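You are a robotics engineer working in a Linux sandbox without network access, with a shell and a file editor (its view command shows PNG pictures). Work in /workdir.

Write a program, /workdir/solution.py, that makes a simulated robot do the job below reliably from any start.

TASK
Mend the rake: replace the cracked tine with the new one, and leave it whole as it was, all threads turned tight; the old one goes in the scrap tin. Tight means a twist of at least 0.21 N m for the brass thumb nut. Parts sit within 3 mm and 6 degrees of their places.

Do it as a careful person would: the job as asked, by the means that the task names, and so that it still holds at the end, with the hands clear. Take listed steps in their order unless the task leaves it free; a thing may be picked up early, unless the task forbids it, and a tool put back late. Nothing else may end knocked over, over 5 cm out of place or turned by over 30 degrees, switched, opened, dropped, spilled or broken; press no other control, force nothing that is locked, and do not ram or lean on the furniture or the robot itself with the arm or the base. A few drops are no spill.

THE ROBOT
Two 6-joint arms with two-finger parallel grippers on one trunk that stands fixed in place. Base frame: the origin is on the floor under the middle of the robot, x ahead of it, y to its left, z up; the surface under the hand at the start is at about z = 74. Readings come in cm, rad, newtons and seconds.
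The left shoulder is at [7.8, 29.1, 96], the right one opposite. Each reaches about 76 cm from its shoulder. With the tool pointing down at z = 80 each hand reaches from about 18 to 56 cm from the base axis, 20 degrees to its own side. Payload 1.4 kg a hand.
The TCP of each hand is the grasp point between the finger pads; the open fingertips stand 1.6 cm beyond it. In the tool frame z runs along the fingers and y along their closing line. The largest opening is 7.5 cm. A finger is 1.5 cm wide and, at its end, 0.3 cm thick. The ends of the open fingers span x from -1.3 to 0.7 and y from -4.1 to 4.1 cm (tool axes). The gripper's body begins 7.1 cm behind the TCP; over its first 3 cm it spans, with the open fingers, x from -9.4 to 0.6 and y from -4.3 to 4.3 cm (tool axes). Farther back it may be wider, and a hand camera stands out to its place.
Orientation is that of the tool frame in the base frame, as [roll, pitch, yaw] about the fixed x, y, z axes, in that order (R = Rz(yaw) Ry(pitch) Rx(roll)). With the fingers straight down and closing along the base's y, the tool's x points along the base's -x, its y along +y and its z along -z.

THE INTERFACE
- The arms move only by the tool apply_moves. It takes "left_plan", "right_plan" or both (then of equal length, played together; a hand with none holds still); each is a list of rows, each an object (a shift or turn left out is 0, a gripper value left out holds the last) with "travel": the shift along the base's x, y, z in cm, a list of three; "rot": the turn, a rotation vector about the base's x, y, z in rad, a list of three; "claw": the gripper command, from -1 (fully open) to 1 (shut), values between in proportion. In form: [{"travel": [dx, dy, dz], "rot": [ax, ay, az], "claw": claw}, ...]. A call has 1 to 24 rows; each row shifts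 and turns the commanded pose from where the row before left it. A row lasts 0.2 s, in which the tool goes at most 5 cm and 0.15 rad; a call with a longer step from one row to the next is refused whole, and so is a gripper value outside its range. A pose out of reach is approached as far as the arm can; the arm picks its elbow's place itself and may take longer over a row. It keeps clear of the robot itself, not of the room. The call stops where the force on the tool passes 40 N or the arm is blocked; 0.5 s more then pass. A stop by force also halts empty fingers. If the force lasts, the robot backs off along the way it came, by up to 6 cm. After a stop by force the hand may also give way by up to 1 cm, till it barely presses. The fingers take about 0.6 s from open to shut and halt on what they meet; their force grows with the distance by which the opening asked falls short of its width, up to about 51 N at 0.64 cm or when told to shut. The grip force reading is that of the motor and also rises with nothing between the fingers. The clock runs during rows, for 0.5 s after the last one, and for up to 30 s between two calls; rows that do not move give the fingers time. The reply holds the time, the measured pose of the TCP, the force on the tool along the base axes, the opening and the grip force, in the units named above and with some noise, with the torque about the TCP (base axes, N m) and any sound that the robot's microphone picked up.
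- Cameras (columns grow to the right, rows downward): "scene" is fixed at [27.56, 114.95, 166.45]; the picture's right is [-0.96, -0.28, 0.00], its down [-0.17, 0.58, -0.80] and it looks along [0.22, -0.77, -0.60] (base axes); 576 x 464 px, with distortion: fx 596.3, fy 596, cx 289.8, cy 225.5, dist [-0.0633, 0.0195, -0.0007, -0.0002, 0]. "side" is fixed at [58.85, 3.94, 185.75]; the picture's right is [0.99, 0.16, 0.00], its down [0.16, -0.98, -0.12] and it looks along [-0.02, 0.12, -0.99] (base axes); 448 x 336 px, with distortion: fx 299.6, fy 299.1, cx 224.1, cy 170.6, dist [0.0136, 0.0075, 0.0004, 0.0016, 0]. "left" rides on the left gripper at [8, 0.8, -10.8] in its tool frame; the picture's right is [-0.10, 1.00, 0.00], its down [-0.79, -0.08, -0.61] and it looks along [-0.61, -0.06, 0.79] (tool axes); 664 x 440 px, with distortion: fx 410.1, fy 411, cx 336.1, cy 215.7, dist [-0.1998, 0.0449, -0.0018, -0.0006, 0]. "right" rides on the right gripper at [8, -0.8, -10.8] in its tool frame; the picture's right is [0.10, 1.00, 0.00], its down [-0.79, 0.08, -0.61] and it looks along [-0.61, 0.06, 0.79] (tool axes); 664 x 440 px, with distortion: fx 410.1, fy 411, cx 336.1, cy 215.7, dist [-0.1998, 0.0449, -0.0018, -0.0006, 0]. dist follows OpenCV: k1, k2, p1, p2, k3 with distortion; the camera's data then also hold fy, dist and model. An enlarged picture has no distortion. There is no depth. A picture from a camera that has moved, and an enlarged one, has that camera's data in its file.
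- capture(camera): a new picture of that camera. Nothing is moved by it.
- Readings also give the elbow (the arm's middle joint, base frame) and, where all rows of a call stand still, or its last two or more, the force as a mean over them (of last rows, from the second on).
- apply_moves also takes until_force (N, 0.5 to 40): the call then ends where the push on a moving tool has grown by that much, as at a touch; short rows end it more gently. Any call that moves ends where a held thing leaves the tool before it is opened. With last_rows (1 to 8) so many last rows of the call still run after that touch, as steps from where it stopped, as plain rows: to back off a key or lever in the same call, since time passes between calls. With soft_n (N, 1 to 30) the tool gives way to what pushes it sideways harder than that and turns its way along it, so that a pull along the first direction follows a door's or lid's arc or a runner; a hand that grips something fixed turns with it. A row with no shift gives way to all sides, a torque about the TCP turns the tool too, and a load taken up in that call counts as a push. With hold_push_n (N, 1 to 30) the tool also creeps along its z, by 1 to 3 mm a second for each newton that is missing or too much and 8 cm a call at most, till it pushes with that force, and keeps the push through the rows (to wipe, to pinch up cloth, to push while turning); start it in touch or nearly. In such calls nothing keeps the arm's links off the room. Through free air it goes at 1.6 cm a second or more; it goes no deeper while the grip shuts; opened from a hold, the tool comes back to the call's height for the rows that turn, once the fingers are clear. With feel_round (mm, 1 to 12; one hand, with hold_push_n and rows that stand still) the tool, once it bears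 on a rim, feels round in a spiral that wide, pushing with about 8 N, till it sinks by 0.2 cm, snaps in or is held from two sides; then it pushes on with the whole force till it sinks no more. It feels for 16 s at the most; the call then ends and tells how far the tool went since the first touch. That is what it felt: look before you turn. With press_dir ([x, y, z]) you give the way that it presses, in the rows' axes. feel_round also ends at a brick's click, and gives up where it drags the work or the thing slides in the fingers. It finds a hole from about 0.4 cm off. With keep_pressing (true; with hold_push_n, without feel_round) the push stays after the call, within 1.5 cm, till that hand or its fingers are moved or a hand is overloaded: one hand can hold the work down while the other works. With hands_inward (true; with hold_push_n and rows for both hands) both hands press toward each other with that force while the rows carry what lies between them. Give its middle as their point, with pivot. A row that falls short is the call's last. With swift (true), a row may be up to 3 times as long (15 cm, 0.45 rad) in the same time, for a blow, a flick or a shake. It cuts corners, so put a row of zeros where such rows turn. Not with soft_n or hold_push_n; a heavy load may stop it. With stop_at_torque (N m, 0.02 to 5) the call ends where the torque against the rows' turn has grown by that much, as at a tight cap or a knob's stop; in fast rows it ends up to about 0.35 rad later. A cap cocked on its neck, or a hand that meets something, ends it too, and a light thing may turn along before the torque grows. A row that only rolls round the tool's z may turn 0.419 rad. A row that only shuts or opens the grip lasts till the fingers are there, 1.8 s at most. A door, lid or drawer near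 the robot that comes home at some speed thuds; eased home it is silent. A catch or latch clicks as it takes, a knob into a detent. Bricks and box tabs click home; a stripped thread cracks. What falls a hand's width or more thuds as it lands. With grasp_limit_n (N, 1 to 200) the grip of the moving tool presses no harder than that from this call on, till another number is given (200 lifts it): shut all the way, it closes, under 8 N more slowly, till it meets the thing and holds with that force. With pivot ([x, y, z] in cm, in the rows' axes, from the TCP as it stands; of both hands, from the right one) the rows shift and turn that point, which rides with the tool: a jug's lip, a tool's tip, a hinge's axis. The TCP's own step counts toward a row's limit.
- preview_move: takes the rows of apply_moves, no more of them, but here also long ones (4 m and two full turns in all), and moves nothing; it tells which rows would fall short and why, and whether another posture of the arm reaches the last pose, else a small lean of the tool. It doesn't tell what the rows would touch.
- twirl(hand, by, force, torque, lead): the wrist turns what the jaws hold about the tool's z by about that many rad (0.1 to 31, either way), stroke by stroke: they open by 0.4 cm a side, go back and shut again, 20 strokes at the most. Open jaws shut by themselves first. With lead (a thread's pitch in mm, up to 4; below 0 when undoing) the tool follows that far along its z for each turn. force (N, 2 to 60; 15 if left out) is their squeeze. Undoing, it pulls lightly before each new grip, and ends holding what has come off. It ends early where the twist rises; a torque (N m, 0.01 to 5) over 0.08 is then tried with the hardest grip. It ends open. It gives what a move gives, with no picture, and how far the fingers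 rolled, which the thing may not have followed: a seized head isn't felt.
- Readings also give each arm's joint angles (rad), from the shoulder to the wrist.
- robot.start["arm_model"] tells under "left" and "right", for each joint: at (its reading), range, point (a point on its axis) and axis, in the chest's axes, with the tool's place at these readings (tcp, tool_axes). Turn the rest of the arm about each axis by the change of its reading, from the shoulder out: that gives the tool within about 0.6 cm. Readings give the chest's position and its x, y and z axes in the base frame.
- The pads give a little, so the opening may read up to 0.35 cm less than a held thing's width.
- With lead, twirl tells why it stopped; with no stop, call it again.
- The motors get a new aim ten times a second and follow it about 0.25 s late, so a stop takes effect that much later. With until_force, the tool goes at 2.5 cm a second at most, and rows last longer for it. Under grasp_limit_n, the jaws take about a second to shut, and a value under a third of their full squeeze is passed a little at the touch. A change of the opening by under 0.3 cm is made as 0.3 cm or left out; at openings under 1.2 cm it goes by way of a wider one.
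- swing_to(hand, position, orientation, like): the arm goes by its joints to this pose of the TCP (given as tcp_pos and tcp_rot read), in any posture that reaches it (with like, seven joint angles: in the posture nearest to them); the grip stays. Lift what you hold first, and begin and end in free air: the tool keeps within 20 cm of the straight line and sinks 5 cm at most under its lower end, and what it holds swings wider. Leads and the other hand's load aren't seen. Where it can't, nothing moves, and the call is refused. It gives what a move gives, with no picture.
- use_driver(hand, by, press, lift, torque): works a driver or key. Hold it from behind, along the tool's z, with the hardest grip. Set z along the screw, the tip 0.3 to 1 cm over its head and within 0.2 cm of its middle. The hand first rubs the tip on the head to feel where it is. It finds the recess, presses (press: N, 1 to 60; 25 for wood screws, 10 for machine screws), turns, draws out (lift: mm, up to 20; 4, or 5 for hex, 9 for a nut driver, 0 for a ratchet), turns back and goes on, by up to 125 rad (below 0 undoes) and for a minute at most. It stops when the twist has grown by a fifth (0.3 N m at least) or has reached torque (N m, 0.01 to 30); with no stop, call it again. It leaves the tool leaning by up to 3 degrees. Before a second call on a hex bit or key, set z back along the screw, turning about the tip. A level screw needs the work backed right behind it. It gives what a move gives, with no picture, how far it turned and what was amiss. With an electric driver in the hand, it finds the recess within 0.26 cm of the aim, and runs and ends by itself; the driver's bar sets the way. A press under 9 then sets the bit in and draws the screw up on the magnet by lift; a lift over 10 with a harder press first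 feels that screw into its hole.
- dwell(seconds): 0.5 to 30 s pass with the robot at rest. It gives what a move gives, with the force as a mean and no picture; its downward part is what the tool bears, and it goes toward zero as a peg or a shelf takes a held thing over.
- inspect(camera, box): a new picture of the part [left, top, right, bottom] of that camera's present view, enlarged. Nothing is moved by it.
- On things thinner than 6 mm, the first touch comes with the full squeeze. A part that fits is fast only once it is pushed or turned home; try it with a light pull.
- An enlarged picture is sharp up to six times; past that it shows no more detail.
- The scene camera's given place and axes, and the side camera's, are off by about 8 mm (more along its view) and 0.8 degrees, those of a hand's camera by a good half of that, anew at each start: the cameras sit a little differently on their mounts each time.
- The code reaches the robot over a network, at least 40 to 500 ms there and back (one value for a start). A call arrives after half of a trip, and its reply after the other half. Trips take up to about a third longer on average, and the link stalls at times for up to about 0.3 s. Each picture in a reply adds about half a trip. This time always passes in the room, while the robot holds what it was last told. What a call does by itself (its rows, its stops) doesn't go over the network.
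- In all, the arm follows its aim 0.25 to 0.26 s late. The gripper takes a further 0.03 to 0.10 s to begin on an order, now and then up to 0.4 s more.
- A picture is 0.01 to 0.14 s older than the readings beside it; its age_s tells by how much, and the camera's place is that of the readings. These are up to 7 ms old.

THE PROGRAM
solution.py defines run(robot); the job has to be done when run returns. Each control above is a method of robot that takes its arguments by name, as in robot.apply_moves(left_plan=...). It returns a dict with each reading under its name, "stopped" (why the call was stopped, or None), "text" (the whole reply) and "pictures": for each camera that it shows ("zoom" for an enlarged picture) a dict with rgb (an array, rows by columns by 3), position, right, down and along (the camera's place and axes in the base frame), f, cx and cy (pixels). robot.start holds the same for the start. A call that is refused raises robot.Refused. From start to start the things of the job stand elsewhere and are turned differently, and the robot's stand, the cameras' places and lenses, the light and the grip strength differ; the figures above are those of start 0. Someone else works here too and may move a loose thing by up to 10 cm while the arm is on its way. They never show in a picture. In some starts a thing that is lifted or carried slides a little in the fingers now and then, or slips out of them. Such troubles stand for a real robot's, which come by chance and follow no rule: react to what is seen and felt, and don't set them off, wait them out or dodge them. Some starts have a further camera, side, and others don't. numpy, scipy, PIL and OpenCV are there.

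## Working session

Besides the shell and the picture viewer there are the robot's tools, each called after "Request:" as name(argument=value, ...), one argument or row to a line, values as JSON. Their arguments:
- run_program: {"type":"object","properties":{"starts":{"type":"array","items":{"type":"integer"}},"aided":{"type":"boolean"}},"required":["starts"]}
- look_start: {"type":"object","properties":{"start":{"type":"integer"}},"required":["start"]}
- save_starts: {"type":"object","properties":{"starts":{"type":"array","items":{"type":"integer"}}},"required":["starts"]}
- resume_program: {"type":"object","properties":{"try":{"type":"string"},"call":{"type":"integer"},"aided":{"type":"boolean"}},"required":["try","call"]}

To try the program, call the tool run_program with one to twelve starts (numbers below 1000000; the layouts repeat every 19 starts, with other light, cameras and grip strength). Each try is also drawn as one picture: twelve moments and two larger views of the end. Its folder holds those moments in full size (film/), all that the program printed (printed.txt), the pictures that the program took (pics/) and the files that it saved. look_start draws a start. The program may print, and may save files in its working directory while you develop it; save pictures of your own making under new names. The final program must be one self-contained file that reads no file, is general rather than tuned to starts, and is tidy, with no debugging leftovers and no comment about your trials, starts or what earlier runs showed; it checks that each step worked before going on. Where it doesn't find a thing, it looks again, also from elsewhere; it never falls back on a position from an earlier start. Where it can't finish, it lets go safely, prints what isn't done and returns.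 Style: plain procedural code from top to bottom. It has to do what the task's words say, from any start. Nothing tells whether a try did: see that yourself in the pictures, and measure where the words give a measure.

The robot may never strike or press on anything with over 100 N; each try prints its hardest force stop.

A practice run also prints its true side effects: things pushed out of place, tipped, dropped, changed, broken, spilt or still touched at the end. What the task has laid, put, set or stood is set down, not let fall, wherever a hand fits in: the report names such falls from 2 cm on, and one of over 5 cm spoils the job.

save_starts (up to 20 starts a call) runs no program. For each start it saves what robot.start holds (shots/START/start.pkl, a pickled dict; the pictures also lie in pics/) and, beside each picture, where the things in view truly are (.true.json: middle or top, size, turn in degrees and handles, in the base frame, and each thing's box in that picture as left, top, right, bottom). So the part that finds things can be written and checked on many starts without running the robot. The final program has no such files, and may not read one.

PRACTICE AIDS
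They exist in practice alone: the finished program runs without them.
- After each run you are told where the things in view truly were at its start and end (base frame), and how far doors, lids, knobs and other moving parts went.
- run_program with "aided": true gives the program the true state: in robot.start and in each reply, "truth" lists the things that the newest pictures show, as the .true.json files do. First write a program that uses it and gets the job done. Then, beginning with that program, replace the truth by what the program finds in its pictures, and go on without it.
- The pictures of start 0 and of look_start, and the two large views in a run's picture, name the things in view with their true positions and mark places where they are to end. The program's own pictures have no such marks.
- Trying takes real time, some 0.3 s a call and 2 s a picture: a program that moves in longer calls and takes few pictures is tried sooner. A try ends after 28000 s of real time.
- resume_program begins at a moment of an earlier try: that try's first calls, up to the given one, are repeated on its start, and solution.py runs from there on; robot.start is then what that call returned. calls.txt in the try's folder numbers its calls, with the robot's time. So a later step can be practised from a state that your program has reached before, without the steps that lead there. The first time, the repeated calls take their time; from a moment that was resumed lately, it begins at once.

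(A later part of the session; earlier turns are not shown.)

View /workdir/v/a.png

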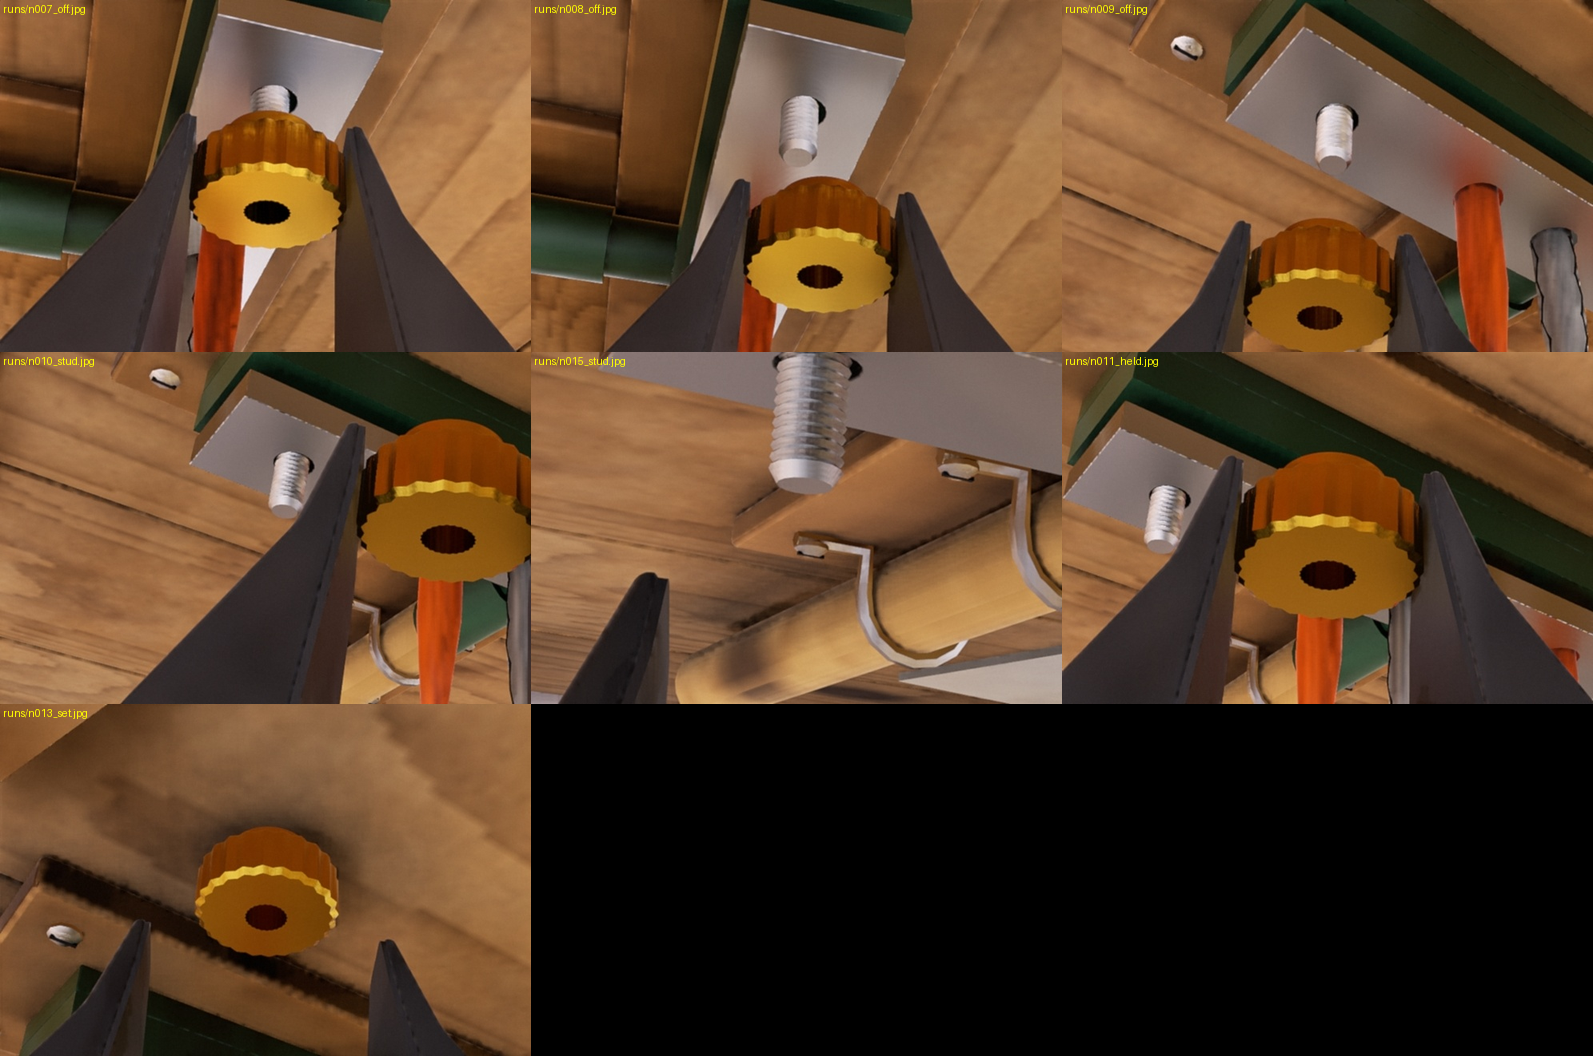

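```bash
cd /workdir && ls && cat mk.sh && wc -l vis.py mot.py dev.py exp.py
```

```text
__pycache__
bundle.py
dbg.py
dev.py
exp.py
geo1.py
geo2.py
geo3.py
handP.pkl
kerr.pkl
kfit.py
kin.py
lib0.py
mk.sh
mont.py
mot.py
pics
runs
shots
solution.py
start0
t1.py
v
vis.py
#!/bin/bash
cat vis.py mot.py dev.py exp.py > solution.py && python3 -m py_compile solution.py
  258 vis.py
  191 mot.py
   45 dev.py
   40 exp.py
  534 total
```

```bash
cd /workdir && cat vis.py
```

```text
import cv2
import numpy as np
from scipy.spatial import ConvexHull
from scipy.spatial.transform import Rotation

UP = np.array([0.0, 0.0, 1.0])


def unit(v):
    return v / (np.linalg.norm(v, axis=-1, keepdims=True) + 1e-12)


def frame(p=(0, 0, 0), turn=(0, 0, 0)):
    T = np.eye(4)
    T[:3, :3] = Rotation.from_rotvec(turn).as_matrix()
    T[:3, 3] = p
    return T


def inv(T):
    return np.linalg.inv(T)


def carry(T, p):
    return np.asarray(p, float) @ T[:3, :3].T + T[:3, 3]


def turn_of(R):
    return Rotation.from_matrix(R[:3, :3]).as_rotvec()


# Colour of each material as (log brightness, log red/green, log green/blue), relative to the bench.
TONES = {"wood": (0, 0, 0), "green": (-1.2, -0.7, -0.1), "orange": (0, 0.55, 0.6), "brass": (0, 0, 1.0),
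         "steel": (0.1, -0.25, -0.45), "grey": (0, -0.3, -0.45), "red": (-0.7, 0.9, -0.4),
         "finger": (-1.1, -0.35, -0.6), "dark": (-2.0, -0.2, -0.2), "any": (0, 0, 0)}
NAMES = list(TONES)
TONE = np.array([TONES[n] for n in NAMES]) * [0.5, 1, 1]


def solid(points, material, sharp=True):
    points = np.array(points, float)
    hull = ConvexHull(points)
    planes = hull.equations
    ends, sides = [], []
    for i, (corners, beside) in enumerate(zip(hull.simplices, hull.neighbors)):
        for k, j in enumerate(beside):
            if j > i and planes[i, :3] @ planes[j, :3] < 0.99999:
                ends.append(points[np.delete(corners, k)])
                sides.append(planes[[i, j]])
    middle = points.mean(0)
    return dict(planes=np.unique(planes.round(6), axis=0), ends=np.array(ends), sides=np.array(sides),
                material=NAMES.index(material), sharp=sharp, middle=middle, points=points,
                radius=np.linalg.norm(points - middle, axis=1).max())


def box(x, y, z, material, sharp=True):
    return solid([(a, b, c) for a in x for b in y for c in z], material, sharp)


def lathe(profile, material, x=0.0, y=0.0, sharp=True):
    a = np.arange(24) * np.pi / 12
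    return solid([(x + r * c, y + r * s, z) for r, z in profile for c, s in zip(np.cos(a), np.sin(a))],
                 material, sharp)


def tones(rgb):
    light = np.log(rgb.astype(np.float32) + 12)
    return np.dstack([0.5 * light.mean(2), light[..., 0] - light[..., 1], light[..., 1] - light[..., 2]])


def make_view(pic, T):
    return dict(T=T, f=np.array([pic["f"], pic.get("fy", pic["f"])]), c=np.array([pic["cx"], pic["cy"]]) - 0.5,
                dist=np.array(pic.get("dist", np.zeros(5)), float), rgb=pic["rgb"], tones=tones(pic["rgb"]))


def project(view, points):
    q = carry(inv(view["T"]), points)
    x, y = (q[..., i] / np.maximum(q[..., 2], 0.1) for i in (0, 1))
    k1, k2, p1, p2, k3 = view["dist"]
    r = np.minimum(x * x + y * y, 1.6)
    g = 1 + r * (k1 + r * (k2 + r * k3))
    return np.stack([x * g + 2 * p1 * x * y + p2 * (r + 2 * x * x),
                     y * g + 2 * p2 * x * y + p1 * (r + 2 * y * y)], -1) * view["f"] + view["c"]


def rays(view, pixels):
    K = np.array([[view["f"][0], 0, view["c"][0]], [0, view["f"][1], view["c"][1]], [0, 0, 1]])
    q = cv2.undistortPoints(np.array(pixels, float).reshape(-1, 1, 2), K, view["dist"])[:, 0]
    return unit(np.c_[q, np.ones(len(q))]) @ view["T"][:3, :3].T


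def first_hit(eye, ways, bodies):
    depth = np.full(len(ways), np.inf)
    which = np.full(len(ways), -1)
    material = np.zeros(len(ways), int)
    n = 0
    for solids, T in bodies:
        o, d = carry(inv(T), eye), ways @ T[:3, :3]
        for s in solids:
            m = s["middle"] - o
            near = np.flatnonzero(m @ m - (d @ m) ** 2 < s["radius"] ** 2)
            slope = d[near] @ s["planes"][:, :3].T
            t = -(s["planes"][:, :3] @ o + s["planes"][:, 3]) / np.where(slope == 0, 1e-12, slope)
            enter = np.where(slope < 0, t, 0).max(1, initial=0)
            hit = (enter < np.where(slope >= 0, t, np.inf).min(1, initial=np.inf)) & (enter < depth[near])
            depth[near[hit]], which[near[hit]], material[near[hit]] = enter[hit], n, s["material"]
            n += 1
    return which, material, depth


def outline(view, solids, T, others, spacing=4.0):
    """Visible outline points of a body: place (body axes), outward normal (pixels), colour step, weight, solid."""
    eye = view["T"][:3, 3]
    o = carry(inv(T), eye)
    found = []
    for n, s in enumerate(solids):
        facing = s["sides"][..., :3] @ o + s["sides"][..., 3] > 0
        rim = (facing[:, 0] != facing[:, 1]) & s["sharp"]
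        for (a, b), side in zip(s["ends"][rim], s["sides"][rim]):
            normal = unit(np.cross(b - a, a - o))
            normal *= np.sign(normal @ (side[0, :3] + side[1, :3]))
            length = np.linalg.norm(np.cross(unit(a - o), unit(b - o))) * view["f"][0] / spacing
            length /= 3 if np.linalg.norm(b - a) > 10 else 1.5 if np.linalg.norm(b - a) > 1.5 else 1
            count = int(min(length, 150)) + 1
            at = a + np.outer((np.arange(count) + 0.5) / count, b - a)
            found.append(np.c_[at, np.tile([*normal, min(1, length / count), n], (count, 1))])
    found = np.vstack(found)
    p, out = carry(T, found[:, :3]), found[:, 3:6] @ T[:3, :3].T
    u = project(view, p)
    seen = ((u > 4) & (u < np.array(view["rgb"].shape[1::-1]) - 5)).all(1) & ((p - eye) @ view["T"][:3, 2] > 2)
    found, p, out, u = found[seen], p[seen], out[seen], u[seen]
    bodies = [(solids, T)] + list(others)
    own, inside, _ = first_hit(eye, unit(p - 0.04 * out - eye), bodies)
    _, outside, behind = first_hit(eye, unit(p + 0.06 * out - eye), bodies)
    step = unit(TONE[inside] - TONE[outside])
    vague = (inside == NAMES.index("any")) | (outside == NAMES.index("any"))
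    step[vague] = 0
    good = (own == found[:, 7]) & (inside != outside) & (behind > np.linalg.norm(p - eye, axis=1) - 1.0)
    along = unit(project(view, p + 0.01 * np.cross(out, unit(p - eye))) - u)
    normal = np.c_[along[:, 1], -along[:, 0]]
    normal *= np.sign(((project(view, p + 0.01 * out) - u) * normal).sum(1))[:, None]
    return dict(at=found[good, :3], normal=normal[good], step=step[good], weight=found[good, 6],
                part=found[good, 7].astype(int), scale=view["f"][0] / np.linalg.norm(p[good] - eye, axis=1))


def sample(view, kind, blur, pixels):
    if (kind, blur) not in view:
        view[kind, blur] = cv2.GaussianBlur(view[kind].astype(np.float32), (0, 0), blur)
    pixels = pixels.astype(np.float32)
    return cv2.remap(view[kind, blur], pixels[..., 0], pixels[..., 1], cv2.INTER_LINEAR,
                     borderMode=cv2.BORDER_REPLICATE)


def find_edges(view, u, rim, reach):
    """For each outline point: how far along its normal the expected edge lies, and how clear it is."""
    offsets = np.arange(-int(np.max(reach)) - 2, int(np.max(reach)) + 3)
    grid = u[:, None] + offsets[None, :, None] * rim["normal"][:, None]
    tone, rgb = sample(view, "tones", 1.0, grid), sample(view, "rgb", 0.8, grid)
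    drop = 2 * (tone[:, :-2] - tone[:, 2:])
    strength = np.where(rim["step"].any(1)[:, None], np.einsum("nkc,nc->nk", drop, rim["step"]),
                        0.6 * np.linalg.norm(drop, axis=2))
    a, b, c = strength[:, :-2], strength[:, 1:-1], strength[:, 2:]
    far = np.abs(offsets[2:-2]) / np.reshape(reach, (-1, 1))
    merit = np.where((b >= a) & (b > c) & (b > 0.08) & (far <= 1), np.abs(b) ** 0.7 * np.exp(-far ** 2), 0)
    i, k = np.arange(len(u)), merit.argmax(1)
    offset = offsets[k + 2].astype(float)
    change = (np.diff(rgb, axis=1) ** 2).sum(2) + 1e-3
    between = offsets[1:] - 0.5
    for _ in range(3):
        w = change * np.exp(-0.5 * ((between - offset[:, None]) / 1.3) ** 2)
        offset = w @ between / w.sum(1)
    return offset, np.clip(b[i, k] / 0.3, 0, 1) * (merit[i, k] > 0)


def nudged(T, x, about):
    return frame(about + x[:3], x[3:]) @ frame(-about) @ T


def project_nudged(view, points, xs, about):
    turns = Rotation.from_rotvec(xs[:, 3:]).as_matrix()
    return project(view, (points - about) @ turns.transpose(0, 2, 1) + (about + xs[:, :3])[:, None])


def likely_shifts(view, rim, T0, prior, about, spread):
    """Nudges that slide the outline onto the right colour steps, the best first."""
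    rng = np.random.default_rng(1)
    weight = rim["weight"] * rim["step"].any(1) + 1e-6
    pick = rng.choice(len(weight), 200, p=weight / weight.sum())
    points, normal, step = carry(T0, rim["at"][pick]), rim["normal"][pick], rim["step"][pick]
    scale = np.median(rim["scale"])
    u = project_nudged(view, points, np.vstack([np.zeros(6), 1e-4 * np.eye(6)]), about)
    J = ((u[1:] - u[0]) / 1e-4 / scale).reshape(6, -1)
    cover = np.linalg.inv(prior + J @ J.T / len(points) / spread ** 2)
    count = int(np.clip(1500 * spread, 300, 3000))
    xs = rng.multivariate_normal(np.zeros(6), cover, count) * rng.uniform(0, 1, (count, 1)) ** 0.5
    u = project_nudged(view, points, xs, about)
    gap = max(1.5, min(0.4 * spread, 0.35) * scale)
    blur = float(np.ceil(gap / 2))
    drop = sample(view, "tones", blur, u - gap * normal) - sample(view, "tones", blur, u + gap * normal)
    score = np.tanh((drop * step).sum(2) / 0.35).mean(1) - 0.004 * ((xs @ prior) * xs).sum(1)
    return xs[np.argsort(-score)[:4]]


def settle(view, rim, T0, x, prior, about, widths):
    """Draws the outline onto the edges near it, within each of the widths (cm) in turn."""
    points = carry(T0, rim["at"])
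    for width in widths:
        reach = np.maximum(4, width * rim["scale"])
        u = project_nudged(view, points, x[None], about)[0]
        offset, trust = find_edges(view, u, rim, reach)
        goal = (u * rim["normal"]).sum(1) + offset
        wide = width > 0.2
        tolerance = reach / 2 if wide else np.maximum(0.8, reach / 4)
        weight = rim["weight"] * trust * (rim["step"].any(1) | (not wide))
        for loose in (2, 1, 1):
            u = project_nudged(view, points, x + np.vstack([np.zeros(6), 1e-4 * np.eye(6)]), about)
            place = (u * rim["normal"]).sum(2)
            J, miss = (place[1:] - place[0]).T / 1e-4, goal - place[0]
            w = weight / (1 + (miss / tolerance / loose) ** 2) / (tolerance * (1 if wide else 2)) ** 2
            info = J.T @ (J * w[:, None])
            x = x + np.linalg.solve(info + prior, J.T @ (w * miss) - prior @ x)
    met = (trust > 0.3) & (np.abs(miss) < np.maximum(1.3, 0.04 * rim["scale"]))
    return dict(T=nudged(T0, x, about), x=x, info=info, share=rim["weight"] @ met / rim["weight"].sum(),
                count=rim["weight"] @ met, rim=rim, met=met)


def fit(view, solids, T0, others, slack, about, spread=0.5):
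    """Pose of a body whose outline best matches the picture, near T0; share is the part of it that matches."""
    prior = np.diag(1 / np.square(slack)) if np.ndim(slack) == 1 else slack
    best = nothing = dict(T=T0, share=0.0, count=0, info=np.zeros((6, 6)), x=np.zeros(6))
    rim = outline(view, solids, T0, others)
    if len(rim["at"]) < 12:
        return nothing
    if spread:
        widths = [w for w in (0.9, 0.6, 0.6, 0.4, 0.4, 0.25, 0.25, 0.15, 0.1) if w <= max(spread, 0.15)]
        tries = [settle(view, rim, T0, x, prior, about, widths[n:] or [0.1])
                 for n, x in enumerate([np.zeros(6), *likely_shifts(view, rim, T0, prior, about, spread)])]
        best = max(tries, key=lambda t: t["share"] - 0.003 * t["x"] @ prior @ t["x"])
        rim = outline(view, solids, best["T"], others)
        if len(rim["at"]) < 12:
            return nothing
    widths = [0.4, 0.25] if spread > 0.8 else []
    return settle(view, rim, T0, best["x"], prior, about, widths + [0.15, 0.1, 0.08, 0.08])


# A finger's cross-sections from its tip back: z, front x, back x, thickness.
FINGER = [(1.6, 0.42, -0.34, 0.22), (1.48, 0.63, -0.6, 0.25), (1.11, 0.57, -1.01, 0.38), (-0.94, 0.56, -2.57, 0.73),
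          (-2.1, 0.61, -3.64, 1.13), (-4.2, 0.6, -5.4, 2.06)]


def gripper(width, margin=0.0, sharp=False):
    solids = []
    for side in (-1, 1):
        cuts = [[(x, side * (width / 2 + y), z + margin) for x, y in
                 [(front + margin, -margin), (front + margin, thick + margin), (back - margin, -margin),
                  (back - margin, min(thick, 0.4) + margin)]] for z, front, back, thick in FINGER]
        solids += [solid(sum(cuts[a:b], []), "finger", sharp) for a, b in ((0, 3), (2, 4), (3, 5), (4, 6))]
    return solids + [box((-9.4, 0.7 + margin), (-6.2, 6.2), (-10, -4.1 + margin), "finger", False)]
```

```bash
cd /workdir && cat mot.py dev.py exp.py
```

```text
# ---------------------------------------------------------------- the things

TINE_PLACES = [2.8 * k for k in range(-2, 3)]
STUD_PLACES = [-10.0, 10.0]


def tine_model(material, sharp=True):
    return [lathe([(0.6, 1.7), (0.58, 2.5), (0.51, 5.6), (0.28, 7.86), (0.16, 7.98)], material, sharp=sharp),
            lathe([(0.95, 1.2), (0.95, 1.7)], material, sharp=sharp),
            lathe([(0.3, 0.0), (0.45, 0.2), (0.45, 1.2)], material, sharp=sharp)]


def placed(solids, T):
    return [solid(carry(T, s["points"]), NAMES[s["material"]], s["sharp"]) for s in solids]


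NUT = [lathe([(0.82, 0.0), (0.82, 0.7)], "brass"), lathe([(1.45, 0.7), (1.45, 1.62), (1.37, 1.7)], "brass"),
       lathe([(0.41, 1.7), (0.41, 1.71)], "dark")]
BAR = [box((-1.6, 1.6), (-12, 12), (0, 0.78), "any"), box((-1.6, 1.6), (-12, 12), (0.78, 0.8), "steel")]
HEAD = [box((-1.93, 1.93), (-11.97, 11.97), (1.05, 3.0), "green"),
        box((1.93, 9), (-1.4, 1.4), (1, 3.3), "green", False)] + \
       [lathe([(0.36, 1.05), (0.36, 1.1), (0.22, 1.25)], "steel", x, y) for x in (-2.81, 2.81) for y in (-12.83, 12.83)]
TINE, OLD_TINE = tine_model("orange"), tine_model("grey", False)

# ---------------------------------------------------------------- the arms

HANDS = ("left", "right")
SIDE = {"left": 1, "right": -1}
S = {}


def call(name, **arguments):
    reply = getattr(S["robot"], name)(**arguments)
    if "left_tcp_pos" in reply:
        S["now"] = reply
    return reply


def reading(hand):
    T = frame(S["now"][hand + "_tcp_pos"])
    T[:3, :3] = Rotation.from_euler("xyz", S["now"][hand + "_tcp_rot"]).as_matrix()
    return T


def opening(hand):
    return S["now"][hand + "_grip_width"]


def tool(hand):
    """The true pose of the tool: its reading with the error that the hand's camera last showed."""
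    T = reading(hand)
    return nudged(T, S["error"][hand], T[:3, 3])


def as_read(hand, T):
    return nudged(T, -S["error"][hand], T[:3, 3])


def attitude(yaw, lean):
    """Tool pointing down, then leaning by lean degrees toward the heading yaw."""
    return frame(turn=np.radians(yaw) * UP) @ frame(turn=(0, np.pi - np.radians(lean), 0))


def grasp_pose(point, yaw, lean, pad):
    """Tool pose that has the point at pad (tool axes)."""
    return frame(point) @ attitude(yaw, lean) @ frame(-np.array(pad))


def raised(T, height):
    return frame(height * UP) @ T


def claw(width):
    return float(np.clip(1 - width / 3.75, -1, 1))


def rows_between(A, B, step=2.5, turn=0.13):
    shift, rot = B[:3, 3] - A[:3, 3], turn_of(B @ inv(A))
    n = int(max(1, np.ceil(np.linalg.norm(shift) / step), np.ceil(np.linalg.norm(rot) / turn)))
    return [{"travel": (shift / n).tolist(), "rot": (rot / n).tolist()} for _ in range(n)]


def rows_through(hand, poses, step=2.5):
    poses = [reading(hand)] + [as_read(hand, T) for T in poses]
    return [row for A, B in zip(poses, poses[1:]) for row in rows_between(A, B, step)]


def play(hand, rows, **options):
    for i in range(0, len(rows), 24):
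        reply = call("apply_moves", **{hand + "_plan": rows[i:i + 24]}, **options)
        if reply["stopped"]:
            break
    return reply


def move(hand, *poses, step=2.5, **options):
    return play(hand, rows_through(hand, poses, step), **options)


def set_opening(hand, width, **options):
    return play(hand, [{"claw": claw(width)}], **options)


def miss(hand, T, point=(0, 0, 0)):
    return carry(T, point) - carry(tool(hand), point)


def home_in(hand, T, point=(0, 0, 0), within=0.08, tries=8):
    """Creeps on till the point (tool axes) is where the pose T has it."""
    for _ in range(tries):
        shift, rot = miss(hand, T, point), turn_of(T @ inv(tool(hand)))
        if np.linalg.norm(shift) < within and np.linalg.norm(rot) < 0.015:
            return True
        goal = nudged(tool(hand), np.r_[0.7 * shift, 0.5 * rot], carry(tool(hand), point))
        move(hand, goal, step=1.0)
    return False


# ---------------------------------------------------------------- looking

def picture(hand, centre=None, zoom=1.0):
    """A view through the hand's camera, enlarged round a point if one is given."""
    if centre is None:
        pic = call("capture", camera=hand)["pictures"][hand]
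    else:
        lens = dict(S["lens"][hand], T=tool(hand) @ S["camera"][hand])
        size = np.array(lens["rgb"].shape[1::-1])
        half = size / zoom / 2
        middle = np.clip(project(lens, np.array(centre)), half, size - half)
        pic = call("inspect", camera=hand, box=np.r_[middle - half, middle + half].astype(int).tolist())["pictures"]["zoom"]
    T = camera_pose(pic) @ inv(S["mount"][hand])
    return make_view(pic, nudged(T, S["error"][hand], T[:3, 3]) @ S["camera"][hand])


def camera_pose(pic):
    T = frame(pic["position"])
    T[:3, :3] = Rotation.from_matrix(np.array([pic["right"], pic["down"], pic["along"]]).T).as_matrix()
    return T


def calibrate_camera(hand):
    """Finds where the camera really sits on the hand, from the outline of the open fingers."""
    view = picture(hand, carry(tool(hand), (0, 0, 0.8)), 1.9)
    view["T"] = S["mount"][hand]
    found = fit(view, gripper(opening(hand), sharp=True), np.eye(4), [], [0.4] * 3 + [0.005] * 3, view["T"][:3, 3], 1.2)
    S["camera"][hand] = inv(found["T"]) @ view["T"]
    note("calibrate", view, found)
    return found["share"] > 0.6


def rake_model():
    solids = list(HEAD)
    if S["bar on"]:
        solids += placed(BAR, frame(3.5 * UP))
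    for y, model in S["tines"].items():
        solids += placed(model[:1 if S["bar on"] else 2], frame((0, y, 1.8)))
    for y, height in S["nuts"].items():
        solids += placed(NUT, frame((0, y, height)))
    return solids


def in_the_way(hand, view):
    T = view["T"] @ inv(S["camera"][hand])
    return [(gripper(opening(hand), 0.08), T)] + [(solids, T @ grip) for solids, grip in S["held"].get(hand, [])]


def locate(hand, view=None, doubt=0.25):
    """Corrects the hand's pose by what its camera shows of the rake."""
    view = view or picture(hand)
    tcp = (view["T"] @ inv(S["camera"][hand]))[:3, 3]
    found = fit(view, rake_model(), S["rake"], in_the_way(hand, view), [doubt] * 3 + [doubt / 17] * 3, tcp, 2.2 * doubt)
    note("locate", view, found)
    if found["share"] > 0.6 and found["count"] > 40:
        D = S["rake"] @ inv(found["T"])
        error = S["error"][hand]
        S["error"][hand] = np.r_[error[:3] + carry(D, tcp) - tcp, turn_of(D @ frame(turn=error[3:]))]
        view["T"] = D @ view["T"]
        return view
    return None


def begin(robot):
    S.clear()
    S.update(robot=robot, now=robot.start, error={}, mount={}, camera={}, lens={}, held={})
    for hand in HANDS:
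        pic = robot.start["pictures"][hand]
        S["error"][hand] = np.zeros(6)
        S["mount"][hand] = S["camera"][hand] = inv(reading(hand)) @ camera_pose(pic)
        S["lens"][hand] = make_view(pic, np.eye(4))


# ---- development aids
import pickle, os
np.set_printoptions(precision=2, suppress=True, linewidth=220)
LOG = open('log.txt', 'w')
def log(*a):
    print(*a, file=LOG); LOG.flush()
CNT = [0]
def note(tag, view, found=None):
    CNT[0] += 1
    img = view['rgb'][..., ::-1].copy()
    if found is not None and 'rim' in found:
        u = project(view, carry(found['T'], found['rim']['at']))
        for p, m in zip(u, found['met']):
            cv2.circle(img, (int(p[0]*16), int(p[1]*16)), 12, (255,255,0) if m else (255,0,255), -1, cv2.LINE_AA, 4)
    cv2.imwrite('n%03d_%s.jpg' % (CNT[0], tag.replace(' ','_')), img)
    if found is not None:
        log('  [%d %s] share %.2f n %d x' % (CNT[0], tag, found['share'], found['count']), found['x'][:3], np.degrees(found['x'][3:]).round(1))
def truth(name, near):
    T = [t for t in S.get('truth', []) if t['name'] == name]
    if not T: return None
    t = min(T, key=lambda t: np.linalg.norm(np.array(t['centre']) - near))
    return t['centre'], t['yaw'], t['tilt']
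_call = call
def call(name, **k):
    r = _call(name, **k)
    S['calls'] = S.get('calls', 0) + 1
    if 'truth' in r: S['truth'] = r['truth']
    extra = [l for l in r['text'].split('\n') if 'left_tcp_pos' in r and not l.startswith(('left_','right_','chest','time_s','left joints','right joints'))]
    if extra or r['stopped']: log('   call', S['calls'], name, 'stopped:', r['stopped'], extra)
    return r
def show(hand, tag='', *more):
    r = S['now']
    log(tag, 'c%d t%.0f' % (S.get('calls',0), r['time_s']), tool(hand)[:3,3], 'F', r[hand+'_contact_force'], 'T', r[hand+'_torque'], 'w', opening(hand), r[hand+'_finger_force'], *more)
def keep(name='state.pkl'):
    pickle.dump({k: v for k, v in S.items() if k not in ('robot',)}, open(name, 'wb'))
def aided_begin(robot):
    begin(robot); S['truth'] = robot.start['truth']
    y = [t for t in robot.start['truth'] if t['name'] == 'keeper bar'][0]['centre'][1]
    S.update({'rake': frame((49.5, y, 74)), 'bar on': True, 'tines': {y: OLD_TINE if i == 1 else TINE for i, y in enumerate(TINE_PLACES)}, 'nuts': {y: 4.3 for y in STUD_PLACES}})
    for hand in HANDS:
        move(hand, frame((33, 26*SIDE[hand], 93)) @ attitude(-15*SIDE[hand], 10))
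        calibrate_camera(hand)
        locate(hand, doubt=1.0)


def run(robot):
    aided_begin(robot)
    hand='right'; c=carry(S['rake'],(0,-10,5.5)); pad=(-0.2,0,0.85); lean=20
    y0,y1=0,100
    P=lambda y:grasp_pose(c,y,lean,pad)
    G=P(y0)
    move(hand,raised(G,8)); locate(hand,doubt=0.5); set_opening(hand,3.9)
    move(hand,raised(G,2)); locate(hand); home_in(hand,raised(G,2),pad)
    move(hand,G,step=0.6); home_in(hand,G,pad)
    lead=0.125*(y1-y0)/360
    def arc(a,b,rise):
        Ts=[raised(as_read(hand,P(y)),z) for y,z in zip(np.linspace(a,b,15),np.linspace(0,rise,15))]
        return [r for A,B in zip(Ts,Ts[1:]) for r in rows_between(A,B,turn=0.15)]
    for k in range(45):
        play(hand,[{'claw':1.0}]+arc(y0,y1,lead),grasp_limit_n=30); c[2]+=lead
        picture(hand) if k>16 and k%2 else None
        show(hand,'turned %d'%k,miss(hand,P(y1),pad),truth('brass thumb nut',c))
        if k>=14:
            z=tool(hand)[2,3]
            play(hand,[{'travel':[0,0,0.15]}]*3+[{}]*2); show(hand,'  pull',round(tool(hand)[2,3]-z,2),truth('brass thumb nut',c))
            if tool(hand)[2,3]-z>0.3 and truth('brass thumb nut',c)[0][2]>c[2]-0.35+0.2: break
            play(hand,[{'travel':[0,0,-0.15]}]*3)
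        play(hand,[{'claw':claw(3.8)}]+arc(y1,y0,0))
        home_in(hand,P(y0),pad,0.2,2)
    log('c',c)
    S['nuts'].pop(-10.0)
    note('off',picture(hand,c,2.5))
    move(hand,raised(P(y1),2)); note('off',picture(hand,c,2.5))
    move(hand,raised(P(30),2.5)); note('off',picture(hand,c,2.5))
    q=c+[-7,0,0]
    move(hand,raised(grasp_pose(q,30,lean,pad),2.5)); note('stud',picture(hand,c,3)); note('held',picture(hand,carry(tool(hand),pad),3))
    q[2]=74+1.2
    move(hand,raised(grasp_pose(q,30,lean,pad),1.0)); locate(hand); show(hand,'low',truth('brass thumb nut',q))
    for i in range(8):
        play(hand,[{'travel':[0,0,-0.2]}]+[{}]*2); picture(hand); show(hand,'down',truth('brass thumb nut',q))
    set_opening(hand,4.5); move(hand,raised(tool(hand),3)); note('set',picture(hand,q,2.5)); show(hand,'left',truth('brass thumb nut',q))
    move(hand,grasp_pose(c+[-2,0,2],20,45,pad)); locate(hand); note('stud',picture(hand,c,5))
    keep()
```

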